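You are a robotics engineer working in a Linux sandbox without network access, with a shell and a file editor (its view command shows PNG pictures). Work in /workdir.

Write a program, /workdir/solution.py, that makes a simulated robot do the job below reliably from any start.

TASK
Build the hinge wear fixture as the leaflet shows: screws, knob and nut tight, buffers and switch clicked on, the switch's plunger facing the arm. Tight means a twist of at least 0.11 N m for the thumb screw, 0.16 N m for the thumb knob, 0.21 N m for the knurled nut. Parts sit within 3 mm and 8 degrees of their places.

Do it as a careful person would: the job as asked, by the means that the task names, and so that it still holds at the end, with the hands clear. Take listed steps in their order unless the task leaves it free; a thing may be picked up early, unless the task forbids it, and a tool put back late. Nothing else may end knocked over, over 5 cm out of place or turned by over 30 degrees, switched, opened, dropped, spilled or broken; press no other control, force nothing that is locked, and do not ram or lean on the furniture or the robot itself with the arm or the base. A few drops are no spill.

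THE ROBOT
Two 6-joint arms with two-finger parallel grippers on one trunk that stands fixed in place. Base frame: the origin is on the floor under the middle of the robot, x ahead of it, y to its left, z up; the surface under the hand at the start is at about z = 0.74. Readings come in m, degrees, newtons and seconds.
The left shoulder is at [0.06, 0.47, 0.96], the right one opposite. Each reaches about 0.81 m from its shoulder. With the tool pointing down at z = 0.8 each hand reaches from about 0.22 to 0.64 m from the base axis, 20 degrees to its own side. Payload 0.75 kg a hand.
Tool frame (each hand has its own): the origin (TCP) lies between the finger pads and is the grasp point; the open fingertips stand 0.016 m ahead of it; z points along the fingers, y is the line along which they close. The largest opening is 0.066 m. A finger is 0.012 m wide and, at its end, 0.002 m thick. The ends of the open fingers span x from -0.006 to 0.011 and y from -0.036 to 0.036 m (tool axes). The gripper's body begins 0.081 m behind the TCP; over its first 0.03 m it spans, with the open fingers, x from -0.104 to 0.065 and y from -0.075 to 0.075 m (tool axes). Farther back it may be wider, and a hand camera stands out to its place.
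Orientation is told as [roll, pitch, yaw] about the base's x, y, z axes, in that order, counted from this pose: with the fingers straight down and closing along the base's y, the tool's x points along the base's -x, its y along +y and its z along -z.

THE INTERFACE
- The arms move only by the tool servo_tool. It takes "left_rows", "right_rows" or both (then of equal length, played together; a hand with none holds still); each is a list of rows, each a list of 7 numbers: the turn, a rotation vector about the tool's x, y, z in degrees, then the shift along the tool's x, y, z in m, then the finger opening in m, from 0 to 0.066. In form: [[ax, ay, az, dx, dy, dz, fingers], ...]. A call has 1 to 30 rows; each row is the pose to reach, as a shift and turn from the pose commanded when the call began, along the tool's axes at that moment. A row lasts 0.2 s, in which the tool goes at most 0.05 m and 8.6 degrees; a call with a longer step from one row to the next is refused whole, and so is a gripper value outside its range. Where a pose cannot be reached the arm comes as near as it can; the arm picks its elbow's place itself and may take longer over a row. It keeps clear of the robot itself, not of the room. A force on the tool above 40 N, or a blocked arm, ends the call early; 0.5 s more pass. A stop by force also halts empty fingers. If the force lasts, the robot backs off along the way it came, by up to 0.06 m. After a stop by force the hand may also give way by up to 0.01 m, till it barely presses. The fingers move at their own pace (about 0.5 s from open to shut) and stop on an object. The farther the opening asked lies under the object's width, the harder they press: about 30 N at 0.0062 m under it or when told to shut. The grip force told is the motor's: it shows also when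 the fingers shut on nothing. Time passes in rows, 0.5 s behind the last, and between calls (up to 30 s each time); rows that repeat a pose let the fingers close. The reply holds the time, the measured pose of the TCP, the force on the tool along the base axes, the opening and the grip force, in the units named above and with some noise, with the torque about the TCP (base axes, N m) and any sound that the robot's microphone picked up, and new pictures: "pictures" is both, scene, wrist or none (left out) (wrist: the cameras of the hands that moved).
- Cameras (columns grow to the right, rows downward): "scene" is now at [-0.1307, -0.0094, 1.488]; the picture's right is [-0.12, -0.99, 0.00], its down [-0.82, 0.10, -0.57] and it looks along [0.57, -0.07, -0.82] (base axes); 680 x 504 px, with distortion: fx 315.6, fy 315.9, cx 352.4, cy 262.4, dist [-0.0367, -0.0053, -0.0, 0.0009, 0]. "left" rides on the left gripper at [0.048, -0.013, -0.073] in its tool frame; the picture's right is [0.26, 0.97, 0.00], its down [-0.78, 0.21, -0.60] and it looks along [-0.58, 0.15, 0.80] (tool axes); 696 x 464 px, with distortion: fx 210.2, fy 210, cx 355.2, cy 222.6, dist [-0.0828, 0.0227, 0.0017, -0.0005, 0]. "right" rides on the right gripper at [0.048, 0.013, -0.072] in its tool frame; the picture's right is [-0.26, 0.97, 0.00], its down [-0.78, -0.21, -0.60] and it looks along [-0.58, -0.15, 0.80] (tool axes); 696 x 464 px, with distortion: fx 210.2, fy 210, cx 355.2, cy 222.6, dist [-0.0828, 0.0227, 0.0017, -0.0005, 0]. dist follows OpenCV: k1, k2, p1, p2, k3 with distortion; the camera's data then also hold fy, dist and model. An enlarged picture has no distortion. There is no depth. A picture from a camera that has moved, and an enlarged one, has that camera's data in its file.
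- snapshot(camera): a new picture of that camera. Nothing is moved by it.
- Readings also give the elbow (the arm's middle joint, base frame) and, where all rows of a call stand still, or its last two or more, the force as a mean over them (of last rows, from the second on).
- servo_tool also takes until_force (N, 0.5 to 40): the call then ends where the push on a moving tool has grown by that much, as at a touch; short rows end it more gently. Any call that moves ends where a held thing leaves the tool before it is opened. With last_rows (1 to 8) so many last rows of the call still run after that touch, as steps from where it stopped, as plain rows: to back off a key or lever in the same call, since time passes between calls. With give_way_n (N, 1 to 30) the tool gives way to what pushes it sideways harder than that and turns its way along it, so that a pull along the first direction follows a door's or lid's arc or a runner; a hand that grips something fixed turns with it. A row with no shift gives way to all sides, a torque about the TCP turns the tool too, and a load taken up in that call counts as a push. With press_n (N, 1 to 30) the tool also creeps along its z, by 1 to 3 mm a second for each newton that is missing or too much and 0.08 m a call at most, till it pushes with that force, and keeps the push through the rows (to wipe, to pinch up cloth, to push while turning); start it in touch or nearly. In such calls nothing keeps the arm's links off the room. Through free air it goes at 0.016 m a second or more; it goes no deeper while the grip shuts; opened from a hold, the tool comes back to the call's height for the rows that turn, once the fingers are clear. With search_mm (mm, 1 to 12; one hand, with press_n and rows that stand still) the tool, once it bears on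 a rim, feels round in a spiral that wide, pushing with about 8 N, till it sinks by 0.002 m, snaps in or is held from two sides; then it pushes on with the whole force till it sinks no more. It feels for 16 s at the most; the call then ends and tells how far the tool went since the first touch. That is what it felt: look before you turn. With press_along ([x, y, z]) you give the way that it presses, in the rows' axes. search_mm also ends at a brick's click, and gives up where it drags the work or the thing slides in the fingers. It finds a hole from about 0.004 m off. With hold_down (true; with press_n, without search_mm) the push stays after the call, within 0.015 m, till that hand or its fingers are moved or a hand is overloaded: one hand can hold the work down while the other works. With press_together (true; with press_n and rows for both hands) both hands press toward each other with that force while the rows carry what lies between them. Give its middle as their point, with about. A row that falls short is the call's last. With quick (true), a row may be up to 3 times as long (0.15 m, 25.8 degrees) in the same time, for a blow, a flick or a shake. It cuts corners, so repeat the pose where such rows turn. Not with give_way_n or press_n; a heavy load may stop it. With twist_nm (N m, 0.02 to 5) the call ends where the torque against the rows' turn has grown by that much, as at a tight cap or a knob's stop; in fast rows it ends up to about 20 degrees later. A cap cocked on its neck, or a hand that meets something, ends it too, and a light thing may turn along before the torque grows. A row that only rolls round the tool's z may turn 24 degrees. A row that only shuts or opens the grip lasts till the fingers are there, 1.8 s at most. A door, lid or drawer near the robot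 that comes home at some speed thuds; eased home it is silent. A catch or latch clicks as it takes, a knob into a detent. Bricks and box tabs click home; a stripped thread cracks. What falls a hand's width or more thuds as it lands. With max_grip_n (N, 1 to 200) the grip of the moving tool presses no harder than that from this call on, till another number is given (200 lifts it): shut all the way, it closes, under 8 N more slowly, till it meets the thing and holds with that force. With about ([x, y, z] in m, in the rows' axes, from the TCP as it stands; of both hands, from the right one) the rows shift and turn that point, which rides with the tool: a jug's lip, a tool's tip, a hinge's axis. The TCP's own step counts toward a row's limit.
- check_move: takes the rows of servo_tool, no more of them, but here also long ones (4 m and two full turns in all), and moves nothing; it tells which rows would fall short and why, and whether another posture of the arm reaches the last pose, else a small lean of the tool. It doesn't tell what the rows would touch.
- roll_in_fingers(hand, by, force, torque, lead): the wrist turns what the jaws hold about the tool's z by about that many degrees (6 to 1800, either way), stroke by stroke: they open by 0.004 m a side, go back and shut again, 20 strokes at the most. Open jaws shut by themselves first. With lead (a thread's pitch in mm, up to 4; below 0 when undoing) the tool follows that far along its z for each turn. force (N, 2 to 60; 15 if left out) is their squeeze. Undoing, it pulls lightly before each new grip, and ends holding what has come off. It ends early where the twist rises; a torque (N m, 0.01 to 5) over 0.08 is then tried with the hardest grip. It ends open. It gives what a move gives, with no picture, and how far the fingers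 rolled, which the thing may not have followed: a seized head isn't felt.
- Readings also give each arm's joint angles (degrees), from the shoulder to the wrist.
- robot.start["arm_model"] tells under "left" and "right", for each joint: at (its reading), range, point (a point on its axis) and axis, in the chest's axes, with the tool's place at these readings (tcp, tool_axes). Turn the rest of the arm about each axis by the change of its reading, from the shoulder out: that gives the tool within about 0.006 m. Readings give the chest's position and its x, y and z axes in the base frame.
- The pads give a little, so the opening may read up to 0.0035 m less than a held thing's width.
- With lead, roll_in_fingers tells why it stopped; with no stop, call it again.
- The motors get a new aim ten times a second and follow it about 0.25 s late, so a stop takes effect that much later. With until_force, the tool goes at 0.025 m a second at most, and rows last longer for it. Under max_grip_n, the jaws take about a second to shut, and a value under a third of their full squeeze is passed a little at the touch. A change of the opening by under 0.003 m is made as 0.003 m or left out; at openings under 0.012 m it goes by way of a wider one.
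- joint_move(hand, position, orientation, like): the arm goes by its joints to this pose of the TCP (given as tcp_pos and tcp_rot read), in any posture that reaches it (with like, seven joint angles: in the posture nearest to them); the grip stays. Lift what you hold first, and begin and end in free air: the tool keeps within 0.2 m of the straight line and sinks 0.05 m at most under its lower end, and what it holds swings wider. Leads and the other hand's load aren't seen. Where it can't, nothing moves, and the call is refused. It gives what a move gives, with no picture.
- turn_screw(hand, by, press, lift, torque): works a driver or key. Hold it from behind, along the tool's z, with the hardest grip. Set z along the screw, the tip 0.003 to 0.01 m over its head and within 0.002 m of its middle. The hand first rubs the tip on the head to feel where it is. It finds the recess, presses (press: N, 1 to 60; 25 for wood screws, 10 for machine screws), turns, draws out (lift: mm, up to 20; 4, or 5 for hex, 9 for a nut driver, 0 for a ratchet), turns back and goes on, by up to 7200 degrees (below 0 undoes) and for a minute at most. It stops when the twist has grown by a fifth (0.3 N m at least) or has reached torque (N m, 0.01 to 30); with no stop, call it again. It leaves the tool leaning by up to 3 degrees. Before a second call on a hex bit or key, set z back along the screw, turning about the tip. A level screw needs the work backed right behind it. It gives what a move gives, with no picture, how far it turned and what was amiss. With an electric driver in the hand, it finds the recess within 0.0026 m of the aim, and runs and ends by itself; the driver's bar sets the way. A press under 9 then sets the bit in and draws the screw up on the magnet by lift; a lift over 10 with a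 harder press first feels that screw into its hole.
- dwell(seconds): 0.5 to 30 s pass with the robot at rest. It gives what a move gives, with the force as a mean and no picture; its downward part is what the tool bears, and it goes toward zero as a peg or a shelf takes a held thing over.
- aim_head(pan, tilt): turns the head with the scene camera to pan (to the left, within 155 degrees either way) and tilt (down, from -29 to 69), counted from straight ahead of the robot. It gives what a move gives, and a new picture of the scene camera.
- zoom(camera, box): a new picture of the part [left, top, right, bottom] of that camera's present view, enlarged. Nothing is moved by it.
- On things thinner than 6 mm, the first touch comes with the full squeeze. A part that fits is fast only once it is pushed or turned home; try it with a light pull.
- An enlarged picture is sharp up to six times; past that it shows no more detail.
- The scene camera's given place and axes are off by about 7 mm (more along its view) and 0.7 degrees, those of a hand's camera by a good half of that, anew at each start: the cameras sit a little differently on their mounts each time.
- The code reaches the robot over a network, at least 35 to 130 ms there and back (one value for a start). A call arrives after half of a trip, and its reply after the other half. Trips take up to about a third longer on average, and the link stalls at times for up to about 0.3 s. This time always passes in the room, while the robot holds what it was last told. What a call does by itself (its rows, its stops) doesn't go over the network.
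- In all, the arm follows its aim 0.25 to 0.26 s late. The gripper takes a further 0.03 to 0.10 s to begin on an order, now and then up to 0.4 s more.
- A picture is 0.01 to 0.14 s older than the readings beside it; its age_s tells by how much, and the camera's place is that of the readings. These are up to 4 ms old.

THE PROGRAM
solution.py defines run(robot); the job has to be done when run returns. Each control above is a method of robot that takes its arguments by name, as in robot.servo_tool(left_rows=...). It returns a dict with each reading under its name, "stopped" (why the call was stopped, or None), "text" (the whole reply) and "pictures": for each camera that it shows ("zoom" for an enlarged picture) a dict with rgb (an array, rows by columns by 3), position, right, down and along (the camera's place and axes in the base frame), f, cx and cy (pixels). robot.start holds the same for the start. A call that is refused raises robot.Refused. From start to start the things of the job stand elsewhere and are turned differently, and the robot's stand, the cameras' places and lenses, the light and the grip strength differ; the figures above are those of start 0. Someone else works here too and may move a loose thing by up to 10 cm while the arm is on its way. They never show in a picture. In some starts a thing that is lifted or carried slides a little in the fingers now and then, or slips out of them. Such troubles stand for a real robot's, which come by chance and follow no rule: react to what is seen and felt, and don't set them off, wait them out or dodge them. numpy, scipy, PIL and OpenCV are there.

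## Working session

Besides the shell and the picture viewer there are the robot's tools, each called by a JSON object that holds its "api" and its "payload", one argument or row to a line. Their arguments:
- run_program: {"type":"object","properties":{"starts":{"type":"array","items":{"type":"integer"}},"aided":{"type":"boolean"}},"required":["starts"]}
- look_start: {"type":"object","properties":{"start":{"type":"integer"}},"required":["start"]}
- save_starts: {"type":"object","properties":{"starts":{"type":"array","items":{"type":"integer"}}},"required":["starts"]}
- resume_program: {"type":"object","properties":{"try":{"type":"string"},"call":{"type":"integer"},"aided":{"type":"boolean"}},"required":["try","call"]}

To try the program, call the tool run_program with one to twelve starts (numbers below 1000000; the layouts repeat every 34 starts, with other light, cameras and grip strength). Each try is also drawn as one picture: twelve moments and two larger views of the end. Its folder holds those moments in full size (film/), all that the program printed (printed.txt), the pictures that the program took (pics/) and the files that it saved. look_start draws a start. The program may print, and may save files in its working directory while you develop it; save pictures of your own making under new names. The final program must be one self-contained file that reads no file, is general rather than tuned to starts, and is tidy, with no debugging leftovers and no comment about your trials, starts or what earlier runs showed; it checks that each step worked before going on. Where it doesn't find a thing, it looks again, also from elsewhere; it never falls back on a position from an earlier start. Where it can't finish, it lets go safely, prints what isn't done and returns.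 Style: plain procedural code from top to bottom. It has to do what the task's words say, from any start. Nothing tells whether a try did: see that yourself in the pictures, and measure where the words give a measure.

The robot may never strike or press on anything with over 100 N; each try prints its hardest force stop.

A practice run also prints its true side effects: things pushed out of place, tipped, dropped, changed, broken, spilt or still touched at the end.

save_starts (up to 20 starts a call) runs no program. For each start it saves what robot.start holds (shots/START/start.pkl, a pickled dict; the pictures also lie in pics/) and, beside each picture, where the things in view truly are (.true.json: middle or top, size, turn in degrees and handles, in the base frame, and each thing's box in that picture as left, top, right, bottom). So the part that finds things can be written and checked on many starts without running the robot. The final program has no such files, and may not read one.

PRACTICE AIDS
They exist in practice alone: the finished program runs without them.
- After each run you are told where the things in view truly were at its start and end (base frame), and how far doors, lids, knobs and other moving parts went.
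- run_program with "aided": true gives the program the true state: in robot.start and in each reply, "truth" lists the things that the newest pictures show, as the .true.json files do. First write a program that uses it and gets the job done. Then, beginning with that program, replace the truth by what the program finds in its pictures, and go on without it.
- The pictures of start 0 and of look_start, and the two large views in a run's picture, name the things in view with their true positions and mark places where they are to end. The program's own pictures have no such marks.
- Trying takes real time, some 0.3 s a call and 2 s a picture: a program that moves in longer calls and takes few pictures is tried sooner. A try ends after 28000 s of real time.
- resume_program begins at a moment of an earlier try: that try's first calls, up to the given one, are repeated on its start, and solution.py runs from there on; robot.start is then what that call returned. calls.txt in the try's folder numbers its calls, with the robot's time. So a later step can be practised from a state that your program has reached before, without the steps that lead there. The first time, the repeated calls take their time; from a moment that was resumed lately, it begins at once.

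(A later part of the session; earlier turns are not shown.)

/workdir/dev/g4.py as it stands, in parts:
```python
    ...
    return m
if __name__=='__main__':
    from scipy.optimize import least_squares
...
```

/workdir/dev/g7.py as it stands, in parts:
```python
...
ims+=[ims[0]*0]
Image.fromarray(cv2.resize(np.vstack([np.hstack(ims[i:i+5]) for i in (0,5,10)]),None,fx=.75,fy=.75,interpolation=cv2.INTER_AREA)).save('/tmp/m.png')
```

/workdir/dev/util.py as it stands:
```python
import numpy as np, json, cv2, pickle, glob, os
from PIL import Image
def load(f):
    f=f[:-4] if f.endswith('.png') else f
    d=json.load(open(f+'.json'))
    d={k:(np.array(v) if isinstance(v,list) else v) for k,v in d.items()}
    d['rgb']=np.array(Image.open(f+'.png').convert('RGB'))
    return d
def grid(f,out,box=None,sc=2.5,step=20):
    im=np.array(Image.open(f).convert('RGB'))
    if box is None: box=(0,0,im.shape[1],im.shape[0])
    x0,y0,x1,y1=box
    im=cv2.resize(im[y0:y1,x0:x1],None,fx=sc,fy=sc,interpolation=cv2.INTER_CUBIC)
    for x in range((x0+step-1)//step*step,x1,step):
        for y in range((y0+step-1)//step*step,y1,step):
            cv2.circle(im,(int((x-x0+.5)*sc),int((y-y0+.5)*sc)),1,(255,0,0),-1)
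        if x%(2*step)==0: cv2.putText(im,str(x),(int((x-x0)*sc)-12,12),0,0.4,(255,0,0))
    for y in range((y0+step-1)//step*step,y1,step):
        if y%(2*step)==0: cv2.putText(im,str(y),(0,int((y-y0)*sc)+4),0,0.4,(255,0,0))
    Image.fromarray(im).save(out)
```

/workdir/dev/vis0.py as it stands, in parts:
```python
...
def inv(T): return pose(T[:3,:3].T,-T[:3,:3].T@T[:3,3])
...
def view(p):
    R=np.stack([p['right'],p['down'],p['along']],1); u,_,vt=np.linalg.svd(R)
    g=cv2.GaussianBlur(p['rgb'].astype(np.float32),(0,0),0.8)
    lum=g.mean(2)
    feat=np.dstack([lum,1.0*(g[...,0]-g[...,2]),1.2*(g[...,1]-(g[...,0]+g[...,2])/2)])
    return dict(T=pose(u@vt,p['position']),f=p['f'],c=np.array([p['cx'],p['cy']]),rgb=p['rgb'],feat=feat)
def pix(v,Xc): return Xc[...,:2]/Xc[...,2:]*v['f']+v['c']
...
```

{"api": "run_program", "payload": {
  "starts": [0,1,2,3,4,5,7,8,12,13,17,18],
  "aided": true
}}

```text
start 0: the program ran to its end; ended at 7 s after 11 calls; force stops 0; side effects: none; picture: runs/008_start0/film.png
truly, at the start (base frame, m): hinge fixture middle [0.505, 0.0, 0.775], turned -90.0 degrees; pin bracket middle [0.723, 0.274, 0.782], turned 116.0 degrees; thrust washer middle [0.37, 0.395, 0.758], turned -90.0 degrees; thrust bearing middle [0.426, 0.203, 0.755], turned -131.0 degrees; door arm middle [0.347, 0.059, 0.772], turned -68.0 degrees; flanged bush middle [0.31, 0.323, 0.749], turned -44.0 degrees; spacer sleeve middle [0.36, 0.469, 0.75], turned 175.0 degrees; top washer middle [0.37, 0.335, 0.758], turned -90.0 degrees; black load disc middle [0.499, -0.228, 0.746], turned -46.0 degrees; silver load disc middle [0.471, -0.461, 0.746], turned -124.0 degrees; gold load disc middle [0.32, -0.371, 0.746], turned 136.0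 degrees; thumb screw middle [0.498, 0.379, 0.749], turned 20.0 degrees; thumb screw middle [0.301, 0.249, 0.749], turned -125.0 degrees; thumb knob middle [0.316, 0.196, 0.748], turned 75.0 degrees; knurled nut middle [0.319, -0.123, 0.748], turned -90.0 degrees; count switch middle [0.444, -0.362, 0.753], turned 4.0 degrees
truly, at the end (base frame, m): hinge fixture middle [0.505, 0.0, 0.775], turned -90.0 degrees; pin bracket middle [0.723, 0.274, 0.782], turned 116.0 degrees; thrust washer middle [0.37, 0.395, 0.758], turned -90.0 degrees; thrust bearing middle [0.426, 0.203, 0.755], turned -131.0 degrees; door arm middle [0.347, 0.059, 0.772], turned -68.0 degrees; flanged bush middle [0.31, 0.323, 0.749], turned -44.0 degrees; spacer sleeve middle [0.36, 0.469, 0.75], turned 175.0 degrees; top washer middle [0.37, 0.335, 0.758], turned -90.0 degrees; black load disc middle [0.499, -0.228, 0.746], turned -46.0 degrees; silver load disc middle [0.471, -0.461, 0.746], turned -124.0 degrees; gold load disc middle [0.32, -0.371, 0.746], turned 136.0 degrees; thumb screw middle [0.498, 0.379, 0.749], turned 20.0 degrees; thumb screw middle [0.301, 0.249, 0.749], turned -125.0 degrees; thumb knob middle [0.316, 0.196, 0.748], turned 75.0 degrees; knurled nut middle [0.319, -0.123, 0.748], turned -90.0 degrees; count switch middle [0.444, -0.362, 0.753], turned 4.0 degrees

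start 1: the program ran to its end; ended at 6 s after 11 calls; force stops 0; side effects: none; picture: runs/008_start1/film.png
truly, at the start (base frame, m): hinge fixture middle [0.626, 0.077, 0.775], turned -87.0 degrees; pin bracket middle [0.642, 0.309, 0.782], turned 110.0 degrees; thrust washer middle [0.424, 0.499, 0.758], turned -93.0 degrees; thrust bearing middle [0.345, 0.247, 0.747], turned 54.0 degrees; door arm middle [0.42, 0.1, 0.772], turned -92.0 degrees; flanged bush middle [0.617, 0.584, 0.749], turned 109.0 degrees; spacer sleeve middle [0.474, 0.155, 0.75], turned -1.0 degrees; top washer middle [0.421, 0.44, 0.758], turned -93.0 degrees; black load disc middle [0.51, -0.352, 0.746], turned -85.0 degrees; silver load disc middle [0.368, -0.113, 0.746], turned -173.0 degrees; gold load disc middle [0.685, -0.301, 0.746], turned 178.0 degrees; thumb screw middle [0.377, 0.405, 0.749], turned 13.0 degrees; thumb screw middle [0.545, 0.505, 0.749], turned -32.0 degrees; thumb knob middle [0.504, 0.091, 0.748], turned -40.0 degrees; knurled nut middle [0.485, 0.034, 0.748], turned -106.0 degrees; count switch middle [0.571, -0.156, 0.753], turned -128.0 degrees
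truly, at the end (base frame, m): hinge fixture middle [0.626, 0.077, 0.775], turned -87.0 degrees; pin bracket middle [0.642, 0.309, 0.782], turned 110.0 degrees; thrust washer middle [0.424, 0.499, 0.758], turned -93.0 degrees; thrust bearing middle [0.345, 0.247, 0.747], turned 54.0 degrees; door arm middle [0.42, 0.1, 0.772], turned -92.0 degrees; flanged bush middle [0.617, 0.584, 0.749], turned 109.0 degrees; spacer sleeve middle [0.474, 0.155, 0.75], turned -1.0 degrees; top washer middle [0.421, 0.44, 0.758], turned -93.0 degrees; black load disc middle [0.51, -0.352, 0.746], turned -85.0 degrees; silver load disc middle [0.368, -0.113, 0.746], turned -173.0 degrees; gold load disc middle [0.685, -0.301, 0.746], turned 178.0 degrees; thumb screw middle [0.377, 0.405, 0.749], turned 13.0 degrees; thumb screw middle [0.545, 0.505, 0.749], turned -32.0 degrees; thumb knob middle [0.504, 0.091, 0.748], turned -40.0 degrees; knurled nut middle [0.485, 0.034, 0.748], turned -106.0 degrees; count switch middle [0.571, -0.156, 0.753], turned -128.0 degrees

start 2: the program ran to its end; ended at 5 s after 11 calls; force stops 0; side effects: none; picture: runs/008_start2/film.png
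truly, at the start (base frame, m): hinge fixture middle [0.589, 0.049, 0.775], turned -95.0 degrees; pin bracket middle [0.521, 0.291, 0.782], turned 161.0 degrees; thrust washer middle [0.373, 0.445, 0.758], turned -87.0 degrees; thrust bearing middle [0.636, 0.329, 0.747], turned 110.0 degrees; door arm middle [0.381, 0.179, 0.772], turned -13.0 degrees; flanged bush middle [0.498, 0.381, 0.749], turned -98.0 degrees; spacer sleeve middle [0.563, 0.361, 0.75], turned 126.0 degrees; top washer middle [0.376, 0.386, 0.758], turned -87.0 degrees; black load disc middle [0.571, -0.411, 0.746], turned 73.0 degrees; silver load disc middle [0.312, -0.212, 0.746], turned -45.0 degrees; gold load disc middle [0.376, -0.133, 0.746], turned 137.0 degrees; thumb screw middle [0.455, 0.027, 0.749], turned 55.0 degrees; thumb screw middle [0.303, 0.471, 0.749], turned 60.0 degrees; thumb knob middle [0.394, -0.016, 0.748], turned 90.0 degrees; knurled nut middle [0.531, -0.254, 0.748], turned -30.0 degrees; count switch middle [0.331, -0.296, 0.753], turned 88.0 degrees
truly, at the end (base frame, m): hinge fixture middle [0.589, 0.049, 0.775], turned -95.0 degrees; pin bracket middle [0.521, 0.291, 0.782], turned 161.0 degrees; thrust washer middle [0.373, 0.445, 0.758], turned -87.0 degrees; thrust bearing middle [0.636, 0.329, 0.747], turned 110.0 degrees; door arm middle [0.381, 0.179, 0.772], turned -13.0 degrees; flanged bush middle [0.498, 0.381, 0.749], turned -98.0 degrees; spacer sleeve middle [0.563, 0.361, 0.75], turned 126.0 degrees; top washer middle [0.376, 0.386, 0.758], turned -87.0 degrees; black load disc middle [0.571, -0.411, 0.746], turned 73.0 degrees; silver load disc middle [0.312, -0.212, 0.746], turned -45.0 degrees; gold load disc middle [0.376, -0.133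, 0.746], turned 137.0 degrees; thumb screw middle [0.455, 0.027, 0.749], turned 55.0 degrees; thumb screw middle [0.303, 0.471, 0.749], turned 60.0 degrees; thumb knob middle [0.394, -0.016, 0.748], turned 90.0 degrees; knurled nut middle [0.531, -0.254, 0.748], turned -30.0 degrees; count switch middle [0.331, -0.296, 0.753], turned 88.0 degrees

start 3: the program ran to its end; ended at 6 s after 11 calls; force stops 0; side effects: none; picture: runs/008_start3/film.png
truly, at the start (base frame, m): hinge fixture middle [0.505, -0.05, 0.775], turned -90.0 degrees; pin bracket middle [0.571, 0.281, 0.782], turned -108.0 degrees; thrust washer middle [0.398, 0.396, 0.758], turned -84.0 degrees; thrust bearing middle [0.37, 0.133, 0.747], turned -116.0 degrees; door arm middle [0.346, -0.032, 0.772], turned -95.0 degrees; flanged bush middle [0.462, 0.211, 0.757], turned 135.0 degrees; spacer sleeve middle [0.33, 0.261, 0.75], turned 84.0 degrees; top washer middle [0.404, 0.336, 0.758], turned -84.0 degrees; black load disc middle [0.45, -0.49, 0.746], turned 99.0 degrees; silver load disc middle [0.625, -0.305, 0.746], turned -96.0 degrees; gold load disc middle [0.593, -0.543, 0.746], turned 131.0 degrees; thumb screw middle [0.291, 0.401, 0.749], turned 107.0 degrees; thumb screw middle [0.319, 0.2, 0.749], turned -175.0 degrees; thumb knob middle [0.597, 0.192, 0.748], turned 56.0 degrees; knurled nut middle [0.42, -0.256, 0.748], turned -74.0 degrees; count switch middle [0.528, -0.287, 0.753], turned 178.0 degrees
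truly, at the end (base frame, m): hinge fixture middle [0.505, -0.05, 0.775], turned -90.0 degrees; pin bracket middle [0.571, 0.281, 0.782], turned -108.0 degrees; thrust washer middle [0.398, 0.396, 0.758], turned -84.0 degrees; thrust bearing middle [0.37, 0.133, 0.747], turned -116.0 degrees; door arm middle [0.346, -0.032, 0.772], turned -95.0 degrees; flanged bush middle [0.462, 0.211, 0.757], turned 135.0 degrees; spacer sleeve middle [0.33, 0.261, 0.75], turned 84.0 degrees; top washer middle [0.404, 0.336, 0.758], turned -84.0 degrees; black load disc middle [0.45, -0.49, 0.746], turned 99.0 degrees; silver load disc middle [0.625, -0.305, 0.746], turned -96.0 degrees; gold load disc middle [0.593, -0.543, 0.746], turned 131.0 degrees; thumb screw middle [0.291, 0.401, 0.749], turned 107.0 degrees; thumb screw middle [0.319, 0.2, 0.749], turned -175.0 degrees; thumb knob middle [0.597, 0.192, 0.748], turned 56.0 degrees; knurled nut middle [0.42, -0.256, 0.748], turned -74.0 degrees; count switch middle [0.528, -0.287, 0.753], turned 178.0 degrees

start 4: the program ran to its end; ended at 6 s after 11 calls; force stops 0; side effects: none; picture: runs/008_start4/film.png
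truly, at the start (base frame, m): hinge fixture middle [0.56, 0.063, 0.775], turned 90.0 degrees; pin bracket middle [0.712, 0.268, 0.782], turned -105.0 degrees; thrust washer middle [0.417, 0.484, 0.758], turned -89.0 degrees; thrust bearing middle [0.605, 0.53, 0.747], turned 20.0 degrees; door arm middle [0.426, 0.127, 0.772], turned -80.0 degrees; flanged bush middle [0.607, 0.286, 0.749], turned -48.0 degrees; spacer sleeve middle [0.452, 0.567, 0.75], turned -79.0 degrees; top washer middle [0.418, 0.424, 0.758], turned -89.0 degrees; black load disc middle [0.536, -0.441, 0.746], turned -170.0 degrees; silver load disc middle [0.403, -0.198, 0.746], turned 45.0 degrees; gold load disc middle [0.441, -0.12, 0.746], turned -108.0 degrees; thumb screw middle [0.561, 0.478, 0.749], turned 131.0 degrees; thumb screw middle [0.334, 0.383, 0.749], turned 59.0 degrees; thumb knob middle [0.546, 0.343, 0.748], turned -47.0 degrees; knurled nut middle [0.404, -0.047, 0.748], turned 88.0 degrees; count switch middle [0.341, 0.031, 0.753], turned -43.0 degrees
truly, at the end (base frame, m): hinge fixture middle [0.56, 0.063, 0.775], turned 90.0 degrees; pin bracket middle [0.712, 0.268, 0.782], turned -105.0 degrees; thrust washer middle [0.417, 0.484, 0.758], turned -89.0 degrees; thrust bearing middle [0.605, 0.53, 0.747], turned 20.0 degrees; door arm middle [0.426, 0.127, 0.772], turned -80.0 degrees; flanged bush middle [0.607, 0.286, 0.749], turned -48.0 degrees; spacer sleeve middle [0.452, 0.567, 0.75], turned -79.0 degrees; top washer middle [0.418, 0.424, 0.758], turned -89.0 degrees; black load disc middle [0.536, -0.441, 0.746], turned -170.0 degrees; silver load disc middle [0.403, -0.198, 0.746], turned 45.0 degrees; gold load disc middle [0.441, -0.12,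 0.746], turned -108.0 degrees; thumb screw middle [0.561, 0.478, 0.749], turned 131.0 degrees; thumb screw middle [0.334, 0.383, 0.749], turned 59.0 degrees; thumb knob middle [0.546, 0.343, 0.748], turned -47.0 degrees; knurled nut middle [0.404, -0.047, 0.748], turned 88.0 degrees; count switch middle [0.341, 0.031, 0.753], turned -43.0 degrees

start 5: the program ran to its end; ended at 5 s after 11 calls; force stops 0; side effects: none; picture: runs/008_start5/film.png
truly, at the start (base frame, m): hinge fixture middle [0.505, 0.0, 0.775], turned -90.0 degrees; pin bracket middle [0.536, 0.248, 0.782], turned -73.0 degrees; thrust washer middle [0.376, 0.403, 0.758], turned -90.0 degrees; thrust bearing middle [0.688, 0.252, 0.747], turned -93.0 degrees; door arm middle [0.378, -0.006, 0.772], turned 100.0 degrees; flanged bush middle [0.516, 0.336, 0.749], turned 4.0 degrees; spacer sleeve middle [0.316, 0.2, 0.75], turned -91.0 degrees; top washer middle [0.377, 0.343, 0.758], turned -90.0 degrees; black load disc middle [0.36, -0.187, 0.746], turned 130.0 degrees; silver load disc middle [0.523, -0.507, 0.746], turned 37.0 degrees; gold load disc middle [0.633, -0.226, 0.746], turned 53.0 degrees; thumb screw middle [0.308, 0.023, 0.749], turned -134.0 degrees; thumb screw middle [0.63, 0.181, 0.749], turned 57.0 degrees; thumb knob middle [0.634, -0.066, 0.748], turned -73.0 degrees; knurled nut middle [0.622, -0.15, 0.748], turned 40.0 degrees; count switch middle [0.449, -0.359, 0.753], turned 47.0 degrees
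truly, at the end (base frame, m): hinge fixture middle [0.505, 0.0, 0.775], turned -90.0 degrees; pin bracket middle [0.536, 0.248, 0.782], turned -73.0 degrees; thrust washer middle [0.376, 0.403, 0.758], turned -90.0 degrees; thrust bearing middle [0.688, 0.252, 0.747], turned -93.0 degrees; door arm middle [0.378, -0.006, 0.772], turned 100.0 degrees; flanged bush middle [0.516, 0.336, 0.749], turned 4.0 degrees; spacer sleeve middle [0.316, 0.2, 0.75], turned -91.0 degrees; top washer middle [0.377, 0.343, 0.758], turned -90.0 degrees; black load disc middle [0.36, -0.187, 0.746], turned 130.0 degrees; silver load disc middle [0.523, -0.507, 0.746], turned 37.0 degrees; gold load disc middle [0.633, -0.226, 0.746], turned 53.0 degrees; thumb screw middle [0.308, 0.023, 0.749], turned -134.0 degrees; thumb screw middle [0.63, 0.181, 0.749], turned 57.0 degrees; thumb knob middle [0.634, -0.066, 0.748], turned -73.0 degrees; knurled nut middle [0.622, -0.15, 0.748], turned 40.0 degrees; count switch middle [0.449, -0.359, 0.753], turned 47.0 degrees

start 7: the program ran to its end; ended at 5 s after 11 calls; force stops 0; side effects: none; picture: runs/008_start7/film.png
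truly, at the start (base frame, m): hinge fixture middle [0.571, 0.05, 0.775], turned 102.0 degrees; pin bracket middle [0.579, 0.307, 0.782], turned 103.0 degrees; thrust washer middle [0.357, 0.51, 0.758], turned -92.0 degrees; thrust bearing middle [0.34, 0.575, 0.747], turned -164.0 degrees; door arm middle [0.388, 0.141, 0.772], turned 109.0 degrees; flanged bush middle [0.581, 0.47, 0.749], turned 62.0 degrees; spacer sleeve middle [0.288, 0.454, 0.75], turned -24.0 degrees; top washer middle [0.354, 0.45, 0.758], turned -92.0 degrees; black load disc middle [0.403, -0.15, 0.746], turned 100.0 degrees; silver load disc middle [0.609, -0.171, 0.746], turned 56.0 degrees; gold load disc middle [0.324, -0.085, 0.746], turned -42.0 degrees; thumb screw middle [0.314, 0.377, 0.754], turned 82.0 degrees; thumb screw middle [0.291, 0.061, 0.749], turned 89.0 degrees; thumb knob middle [0.487, 0.411, 0.748], turned -80.0 degrees; knurled nut middle [0.549, -0.292, 0.748], turned 57.0 degrees; count switch middle [0.478, -0.305, 0.753], turned 144.0 degrees
truly, at the end (base frame, m): hinge fixture middle [0.571, 0.05, 0.775], turned 102.0 degrees; pin bracket middle [0.579, 0.307, 0.782], turned 103.0 degrees; thrust washer middle [0.357, 0.51, 0.758], turned -92.0 degrees; thrust bearing middle [0.34, 0.575, 0.747], turned -164.0 degrees; door arm middle [0.388, 0.141, 0.772], turned 109.0 degrees; flanged bush middle [0.581, 0.47, 0.749], turned 62.0 degrees; spacer sleeve middle [0.288, 0.454, 0.75], turned -24.0 degrees; top washer middle [0.354, 0.45, 0.758], turned -92.0 degrees; black load disc middle [0.403, -0.15, 0.746], turned 100.0 degrees; silver load disc middle [0.609, -0.171, 0.746], turned 56.0 degrees; gold load disc middle [0.324, -0.085, 0.746],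 turned -42.0 degrees; thumb screw middle [0.314, 0.377, 0.754], turned 82.0 degrees; thumb screw middle [0.291, 0.061, 0.749], turned 89.0 degrees; thumb knob middle [0.487, 0.411, 0.748], turned -80.0 degrees; knurled nut middle [0.549, -0.292, 0.748], turned 57.0 degrees; count switch middle [0.478, -0.305, 0.753], turned 144.0 degrees

start 8: the program ran to its end; ended at 6 s after 11 calls; force stops 0; side effects: none; picture: runs/008_start8/film.png
truly, at the start (base frame, m): hinge fixture middle [0.622, 0.051, 0.775], turned 93.0 degrees; pin bracket middle [0.624, 0.292, 0.782], turned -2.0 degrees; thrust washer middle [0.438, 0.425, 0.758], turned -92.0 degrees; thrust bearing middle [0.402, 0.196, 0.747], turned -89.0 degrees; door arm middle [0.423, 0.059, 0.772], turned 67.0 degrees; flanged bush middle [0.356, 0.27, 0.749], turned -43.0 degrees; spacer sleeve middle [0.368, 0.382, 0.75], turned -155.0 degrees; top washer middle [0.436, 0.365, 0.758], turned -92.0 degrees; black load disc middle [0.49, -0.449, 0.746], turned 21.0 degrees; silver load disc middle [0.518, -0.201, 0.746], turned 73.0 degrees; gold load disc middle [0.675, -0.397, 0.746], turned 166.0 degrees; thumb screw middle [0.576, 0.352, 0.749], turned -40.0 degrees; thumb screw middle [0.594, 0.443, 0.749], turned -66.0 degrees; thumb knob middle [0.582, 0.554, 0.748], turned 22.0 degrees; knurled nut middle [0.545, -0.315, 0.748], turned 163.0 degrees; count switch middle [0.432, -0.086, 0.753], turned 101.0 degrees
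truly, at the end (base frame, m): hinge fixture middle [0.622, 0.051, 0.775], turned 93.0 degrees; pin bracket middle [0.624, 0.292, 0.782], turned -2.0 degrees; thrust washer middle [0.438, 0.425, 0.758], turned -92.0 degrees; thrust bearing middle [0.402, 0.196, 0.747], turned -89.0 degrees; door arm middle [0.423, 0.059, 0.772], turned 67.0 degrees; flanged bush middle [0.356, 0.27, 0.749], turned -43.0 degrees; spacer sleeve middle [0.368, 0.382, 0.75], turned -155.0 degrees; top washer middle [0.436, 0.365, 0.758], turned -92.0 degrees; black load disc middle [0.49, -0.449, 0.746], turned 21.0 degrees; silver load disc middle [0.518, -0.201, 0.746], turned 73.0 degrees; gold load disc middle [0.675, -0.397, 0.746], turned 166.0 degrees; thumb screw middle [0.576, 0.352, 0.749], turned -40.0 degrees; thumb screw middle [0.594, 0.443, 0.749], turned -66.0 degrees; thumb knob middle [0.582, 0.554, 0.748], turned 22.0 degrees; knurled nut middle [0.545, -0.315, 0.748], turned 163.0 degrees; count switch middle [0.432, -0.086, 0.753], turned 101.0 degrees

start 12: the program ran to its end; ended at 6 s after 11 calls; force stops 0; side effects: none; picture: runs/008_start12/film.png
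truly, at the start (base frame, m): hinge fixture middle [0.575, 0.071, 0.775], turned 80.0 degrees; pin bracket middle [0.535, 0.302, 0.782], turned -88.0 degrees; thrust washer middle [0.37, 0.445, 0.758], turned -90.0 degrees; thrust bearing middle [0.309, 0.373, 0.747], turned 150.0 degrees; door arm middle [0.394, 0.018, 0.772], turned -110.0 degrees; flanged bush middle [0.641, 0.336, 0.749], turned 107.0 degrees; spacer sleeve middle [0.477, 0.374, 0.75], turned 72.0 degrees; top washer middle [0.37, 0.385, 0.758], turned -90.0 degrees; black load disc middle [0.435, -0.187, 0.746], turned 119.0 degrees; silver load disc middle [0.539, -0.171, 0.746], turned 119.0 degrees; gold load disc middle [0.641, -0.147, 0.746], turned -60.0 degrees; thumb screw middle [0.467, 0.298, 0.749], turned -116.0 degrees; thumb screw middle [0.415, 0.487, 0.749], turned -29.0 degrees; thumb knob middle [0.483, 0.505, 0.748], turned -11.0 degrees; knurled nut middle [0.597, -0.401, 0.748], turned 156.0 degrees; count switch middle [0.563, -0.46, 0.753], turned 175.0 degrees
truly, at the end (base frame, m): hinge fixture middle [0.575, 0.071, 0.775], turned 80.0 degrees; pin bracket middle [0.535, 0.302, 0.782], turned -88.0 degrees; thrust washer middle [0.37, 0.445, 0.758], turned -90.0 degrees; thrust bearing middle [0.309, 0.373, 0.747], turned 150.0 degrees; door arm middle [0.394, 0.018, 0.772], turned -110.0 degrees; flanged bush middle [0.641, 0.336, 0.749], turned 107.0 degrees; spacer sleeve middle [0.477, 0.374, 0.75], turned 72.0 degrees; top washer middle [0.37, 0.385, 0.758], turned -90.0 degrees; black load disc middle [0.435, -0.187, 0.746], turned 119.0 degrees; silver load disc middle [0.539, -0.171, 0.746], turned 119.0 degrees; gold load disc middle [0.641, -0.147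, 0.746], turned -60.0 degrees; thumb screw middle [0.467, 0.298, 0.749], turned -116.0 degrees; thumb screw middle [0.415, 0.487, 0.749], turned -29.0 degrees; thumb knob middle [0.483, 0.505, 0.748], turned -11.0 degrees; knurled nut middle [0.597, -0.401, 0.748], turned 156.0 degrees; count switch middle [0.563, -0.46, 0.753], turned 175.0 degrees

start 13: the program ran to its end; ended at 6 s after 11 calls; force stops 0; side effects: none; picture: runs/008_start13/film.png
truly, at the start (base frame, m): hinge fixture middle [0.605, -0.05, 0.775], turned -90.0 degrees; pin bracket middle [0.706, 0.181, 0.782], turned -4.0 degrees; thrust washer middle [0.444, 0.352, 0.758], turned -84.0 degrees; thrust bearing middle [0.507, 0.266, 0.755], turned 63.0 degrees; door arm middle [0.436, -0.051, 0.772], turned 101.0 degrees; flanged bush middle [0.476, 0.089, 0.749], turned 69.0 degrees; spacer sleeve middle [0.579, 0.166, 0.75], turned -141.0 degrees; top washer middle [0.45, 0.293, 0.758], turned -84.0 degrees; black load disc middle [0.528, -0.276, 0.746], turned -37.0 degrees; silver load disc middle [0.612, -0.386, 0.746], turned -120.0 degrees; gold load disc middle [0.692, -0.323, 0.746], turned 77.0 degrees; thumb screw middle [0.655, 0.292, 0.749], turned -113.0 degrees; thumb screw middle [0.386, 0.187, 0.749], turned -107.0 degrees; thumb knob middle [0.528, 0.368, 0.751], turned -18.0 degrees; knurled nut middle [0.571, -0.457, 0.748], turned 46.0 degrees; count switch middle [0.408, -0.203, 0.753], turned 55.0 degrees
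truly, at the end (base frame, m): hinge fixture middle [0.605, -0.05, 0.775], turned -90.0 degrees; pin bracket middle [0.706, 0.181, 0.782], turned -4.0 degrees; thrust washer middle [0.444, 0.352, 0.758], turned -84.0 degrees; thrust bearing middle [0.507, 0.266, 0.755], turned 63.0 degrees; door arm middle [0.436, -0.051, 0.772], turned 101.0 degrees; flanged bush middle [0.476, 0.089, 0.749], turned 69.0 degrees; spacer sleeve middle [0.579, 0.166, 0.75], turned -141.0 degrees; top washer middle [0.45, 0.293, 0.758], turned -84.0 degrees; black load disc middle [0.528, -0.276, 0.746], turned -37.0 degrees; silver load disc middle [0.612, -0.386, 0.746], turned -120.0 degrees; gold load disc middle [0.692, -0.323, 0.746], turned 77.0 degrees; thumb screw middle [0.655, 0.292, 0.749], turned -113.0 degrees; thumb screw middle [0.386, 0.187, 0.749], turned -107.0 degrees; thumb knob middle [0.528, 0.368, 0.751], turned -18.0 degrees; knurled nut middle [0.571, -0.457, 0.748], turned 46.0 degrees; count switch middle [0.408, -0.203, 0.753], turned 55.0 degrees

start 17: the program ran to its end; ended at 6 s after 11 calls; force stops 0; side effects: none; picture: runs/008_start17/film.png
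truly, at the start (base frame, m): hinge fixture middle [0.505, 0.05, 0.775], turned -90.0 degrees; pin bracket middle [0.5, 0.322, 0.782], turned 110.0 degrees; thrust washer middle [0.333, 0.468, 0.758], turned -96.0 degrees; thrust bearing middle [0.361, 0.2, 0.747], turned 83.0 degrees; door arm middle [0.389, 0.015, 0.772], turned -89.0 degrees; flanged bush middle [0.648, 0.17, 0.749], turned 168.0 degrees; spacer sleeve middle [0.327, 0.253, 0.748], turned -12.0 degrees; top washer middle [0.326, 0.408, 0.758], turned -96.0 degrees; black load disc middle [0.518, -0.173, 0.746], turned 100.0 degrees; silver load disc middle [0.634, 0.05, 0.746], turned -133.0 degrees; gold load disc middle [0.344, -0.474, 0.746], turned 148.0 degrees; thumb screw middle [0.608, 0.124, 0.749], turned -177.0 degrees; thumb screw middle [0.621, 0.328, 0.749], turned -66.0 degrees; thumb knob middle [0.415, 0.437, 0.751], turned 68.0 degrees; knurled nut middle [0.49, -0.291, 0.748], turned -19.0 degrees; count switch middle [0.398, -0.144, 0.753], turned -96.0 degrees
truly, at the end (base frame, m): hinge fixture middle [0.505, 0.05, 0.775], turned -90.0 degrees; pin bracket middle [0.5, 0.322, 0.782], turned 110.0 degrees; thrust washer middle [0.333, 0.468, 0.758], turned -96.0 degrees; thrust bearing middle [0.361, 0.2, 0.747], turned 83.0 degrees; door arm middle [0.389, 0.015, 0.772], turned -89.0 degrees; flanged bush middle [0.648, 0.17, 0.749], turned 168.0 degrees; spacer sleeve middle [0.327, 0.253, 0.748], turned -12.0 degrees; top washer middle [0.326, 0.408, 0.758], turned -96.0 degrees; black load disc middle [0.518, -0.173, 0.746], turned 100.0 degrees; silver load disc middle [0.634, 0.05, 0.746], turned -133.0 degrees; gold load disc middle [0.344, -0.474, 0.746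], turned 148.0 degrees; thumb screw middle [0.608, 0.124, 0.749], turned -177.0 degrees; thumb screw middle [0.621, 0.328, 0.749], turned -66.0 degrees; thumb knob middle [0.415, 0.437, 0.751], turned 68.0 degrees; knurled nut middle [0.49, -0.291, 0.748], turned -19.0 degrees; count switch middle [0.398, -0.144, 0.753], turned -96.0 degrees

start 18: the program ran to its end; ended at 6 s after 11 calls; force stops 0; side effects: none; picture: runs/008_start18/film.png
truly, at the start (base frame, m): hinge fixture middle [0.562, 0.057, 0.775], turned -78.0 degrees; pin bracket middle [0.464, 0.284, 0.782], turned -25.0 degrees; thrust washer middle [0.362, 0.552, 0.758], turned -91.0 degrees; thrust bearing middle [0.324, 0.241, 0.747], turned -35.0 degrees; door arm middle [0.337, 0.061, 0.772], turned 83.0 degrees; flanged bush middle [0.402, 0.63, 0.749], turned 60.0 degrees; spacer sleeve middle [0.372, 0.272, 0.75], turned -134.0 degrees; top washer middle [0.361, 0.492, 0.758], turned -91.0 degrees; black load disc middle [0.552, -0.408, 0.746], turned 177.0 degrees; silver load disc middle [0.603, -0.159, 0.746], turned 90.0 degrees; gold load disc middle [0.672, -0.269, 0.746], turned 3.0 degrees; thumb screw middle [0.428, 0.564, 0.757], turned 78.0 degrees; thumb screw middle [0.615, 0.386, 0.749], turned -55.0 degrees; thumb knob middle [0.685, 0.321, 0.748], turned 146.0 degrees; knurled nut middle [0.404, -0.074, 0.748], turned -156.0 degrees; count switch middle [0.355, -0.174, 0.753], turned 27.0 degrees
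truly, at the end (base frame, m): hinge fixture middle [0.562, 0.057, 0.775], turned -78.0 degrees; pin bracket middle [0.464, 0.284, 0.782], turned -25.0 degrees; thrust washer middle [0.362, 0.552, 0.758], turned -91.0 degrees; thrust bearing middle [0.324, 0.241, 0.747], turned -35.0 degrees; door arm middle [0.337, 0.061, 0.772], turned 83.0 degrees; flanged bush middle [0.402, 0.63, 0.749], turned 60.0 degrees; spacer sleeve middle [0.372, 0.272, 0.75], turned -134.0 degrees; top washer middle [0.361, 0.492, 0.758], turned -91.0 degrees; black load disc middle [0.552, -0.408, 0.746], turned 177.0 degrees; silver load disc middle [0.603, -0.159, 0.746], turned 90.0 degrees; gold load disc middle [0.672, -0.269, 0.746], turned 3.0 degrees; thumb screw middle [0.428, 0.564, 0.757], turned 78.0 degrees; thumb screw middle [0.615, 0.386, 0.749], turned -55.0 degrees; thumb knob middle [0.685, 0.321, 0.748], turned 146.0 degrees; knurled nut middle [0.404, -0.074, 0.748], turned -156.0 degrees; count switch middle [0.355, -0.174, 0.753], turned 27.0 degrees
```

```bash
ls /workdir/runs
```

```text
002_start0
003_start0
004_start0
005_start0
005_start1
006_start0
007_start13
008_start0
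008_start1
008_start12
008_start13
008_start17
008_start18
008_start2
008_start3
008_start4
008_start5
008_start7
008_start8
```

```bash
cd /workdir/dev
cat > s1.py <<'EOF'
from util import *
from vis0 import *
def pano(tiles):
    eye=tiles[0]['position']; f=(eye[2]-0.74)*1000
    R=np.array([[0,-1,0],[-1,0,0],[0,0,-1.]]).T
    c=np.array([760-eye[1]*1000,880-eye[0]*1000]); K=np.array([[f,0,c[0]],[0,f,c[1]],[0,0,1]])
    acc=np.zeros((740,1520,3),np.float32); wt=np.zeros((740,1520),np.float32)
    for p in tiles:
        Rp=np.stack([p['right'],p['down'],p['along']],1); Kp=np.array([[p['f'],0,p['cx']],[0,p['f'],p['cy']],[0,0,1]])
        H=K@R.T@Rp@np.linalg.inv(Kp); h,w=p['rgb'].shape[:2]
        m=np.minimum.outer(np.minimum(np.arange(h),np.arange(h)[::-1]),np.minimum(np.arange(w),np.arange(w)[::-1])).astype(np.float32)
        m=cv2.warpPerspective(m,H,(1520,740)); acc+=cv2.warpPerspective(p['rgb'],H,(1520,740),flags=cv2.INTER_CUBIC)*m[...,None]; wt+=m
    return (acc/np.maximum(wt,1e-6)[...,None]).astype(np.uint8)
N=[0,1,2,3,4,5,7,8,12,13,17,18]
if __name__=='__main__':
    ims=[]
    for n in N:
        T=[load(f) for f in sorted(glob.glob(f'../runs/008_start{n}/pics/*zoom.png'))]
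        im=pano(T); Image.fromarray(im).save(f'/tmp/pano{n}.png'); print(n,T[0]['rgb'].shape,T[0]['f'],T[0]['position'],np.median(im[300:500,200:1300].reshape(-1,3),0))
        im=cv2.resize(im,None,fx=.43,fy=.43,interpolation=cv2.INTER_AREA); cv2.putText(im,str(n),(5,20),0,0.7,(255,0,0),2); ims.append(im)
    Image.fromarray(np.vstack([np.hstack(ims[i:i+3]) for i in (0,3,6,9)])).save('/tmp/m.png')
EOF
python s1.py
```

```text
0 (507, 680, 3) 1187.4 [-1.2980e-01 -1.0000e-04  1.4883e+00] [158. 155. 137.]
1 (507, 680, 3) 1227.3 [-1.3010e-01 -1.0000e-04  1.4891e+00] [166. 158. 132.]
2 (507, 680, 3) 1366.3 [-1.301e-01  1.000e-04  1.489e+00] [172. 161. 139.]
3 (507, 680, 3) 1210.9 [-1.3020e-01 -1.0000e-04  1.4889e+00] [191. 182. 156.]
4 (507, 680, 3) 1189.1 [-1.3020e-01 -1.0000e-04  1.4889e+00] [167. 159. 138.]
5 (507, 680, 3) 1191.3 [-1.302e-01 -1.000e-04  1.489e+00] [191. 176. 151.]
7 (507, 680, 3) 1199.9 [-1.3020e-01  1.0000e-04  1.4889e+00] [153. 151. 136.]
8 (507, 680, 3) 1340.1 [-1.302e-01  1.000e-04  1.489e+00] [188. 181. 159.]
12 (507, 680, 3) 1194.5 [-1.301e-01 -1.000e-04  1.489e+00] [150. 143. 129.]
13 (507, 680, 3) 1194.5 [-0.1302  0.      1.4889] [159. 159. 145.]
17 (507, 680, 3) 1205.6 [-1.3030e-01  1.0000e-04  1.4889e+00] [182. 166. 141.]
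18 (507, 680, 3) 1329.6 [-1.3030e-01  1.0000e-04  1.4889e+00] [168. 153. 131.]
```

View /tmp/m.png

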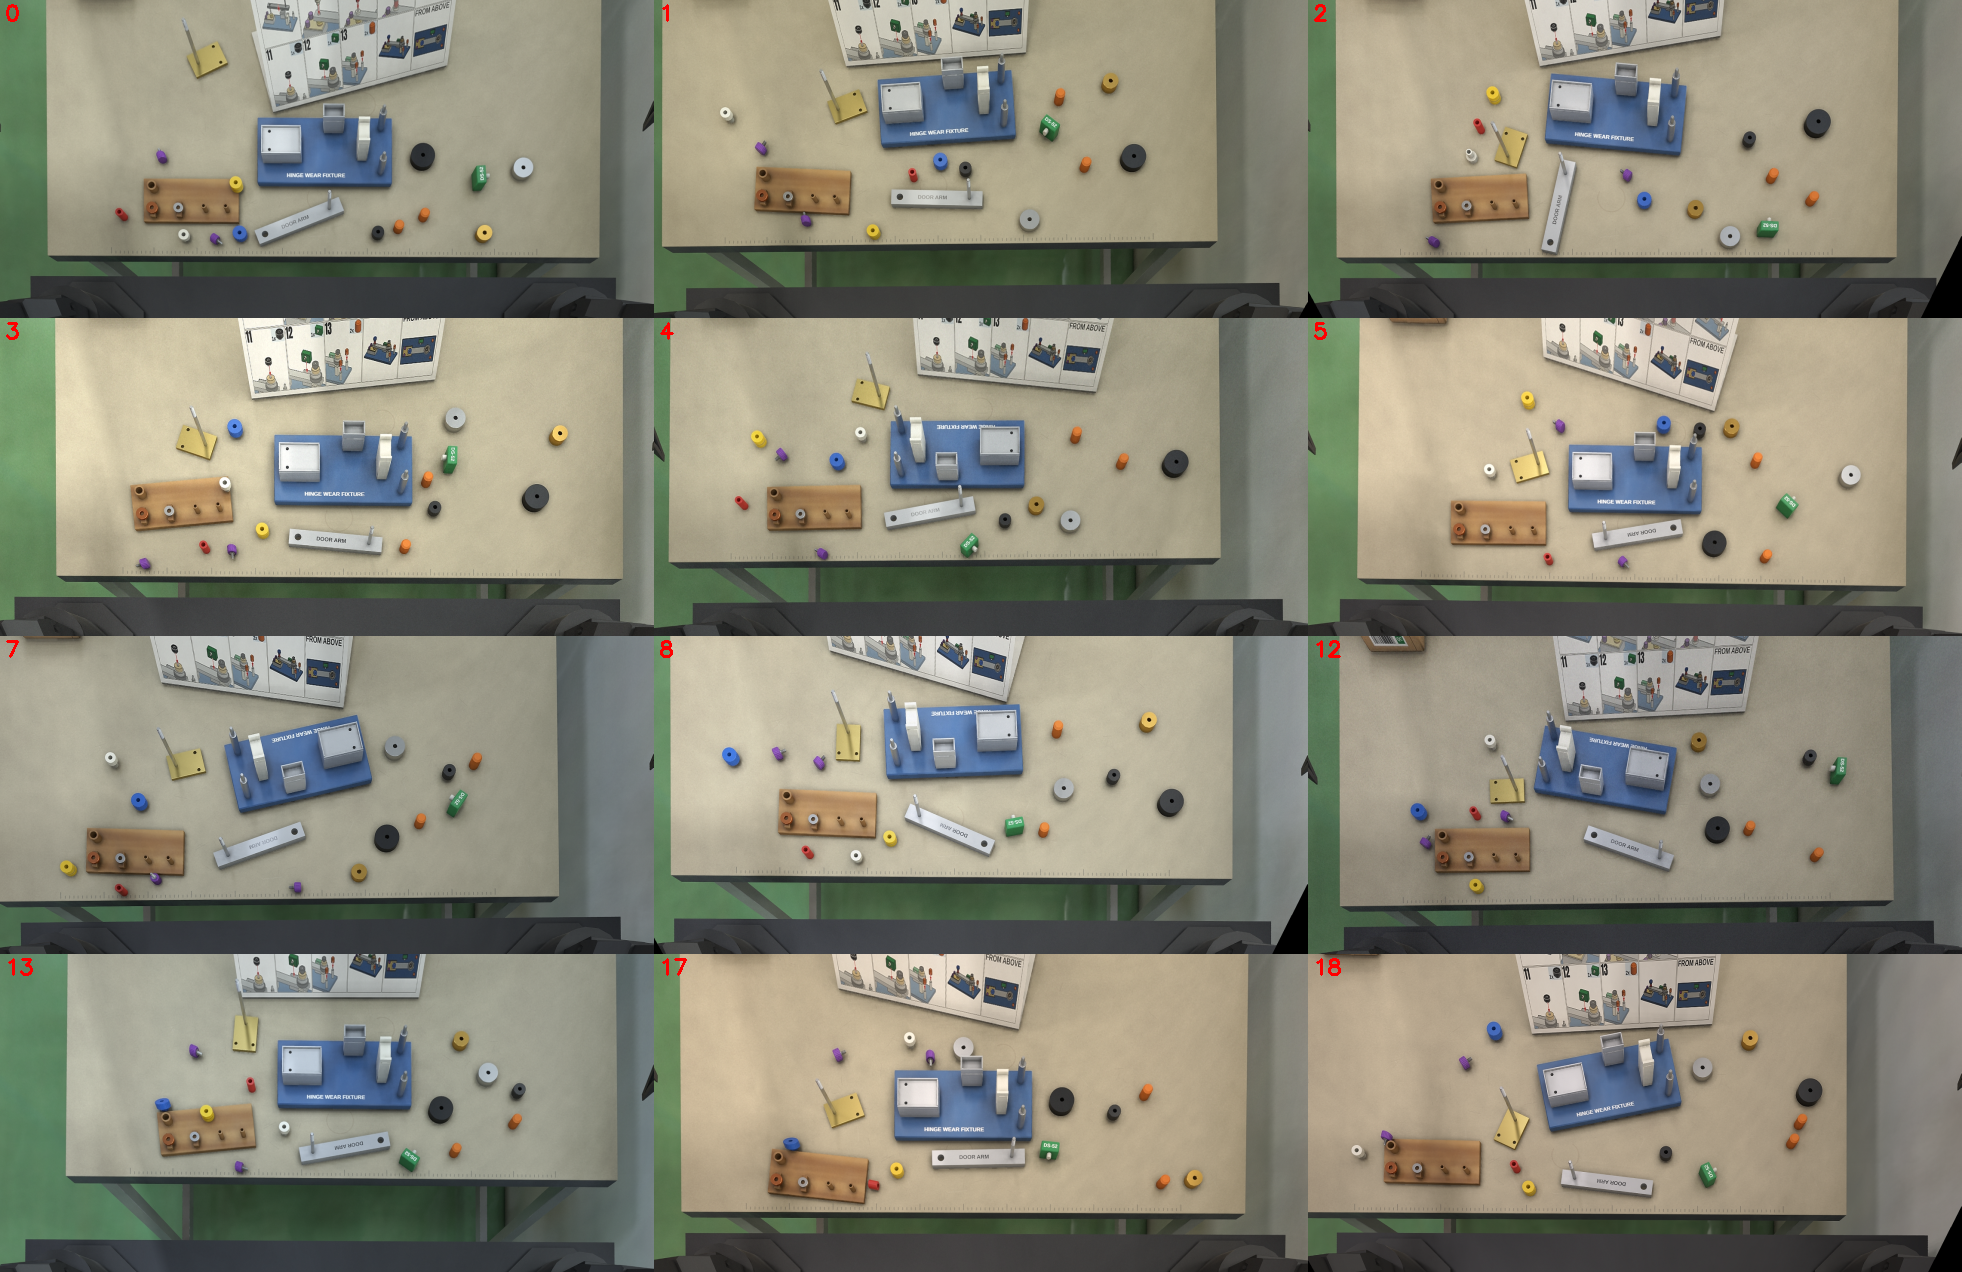

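```bash
cd /workdir/dev; cat > s2.py <<'EOF'
from s1 import *
np.set_printoptions(precision=2,suppress=True,linewidth=200)
rows=[]
for n in N[:12]:
    im=np.array(Image.open(f'/tmp/pano{n}.png'))
    tr=pickle.load(open(f'../runs/008_start{n}/log.pkl','rb'))[2][2]['truth']
    c=[]
    for t in tr:
        if t['name'] in('hinge fixture','door arm'): continue
        x,y,z=np.array(t['centre'])*1000; s=749/(1489-z)
        u,v=int(760-y*s),int(880-(-130+(x+130)*s))
        c.append(im[v-40:v+40,u-40:u+40])
    rows.append(np.hstack(c))
Image.fromarray(cv2.resize(np.vstack(rows),None,fx=1.3,fy=1.3,interpolation=cv2.INTER_CUBIC)).save('/tmp/m.png')
EOF
python s2.py
```

```text
(no output)
```

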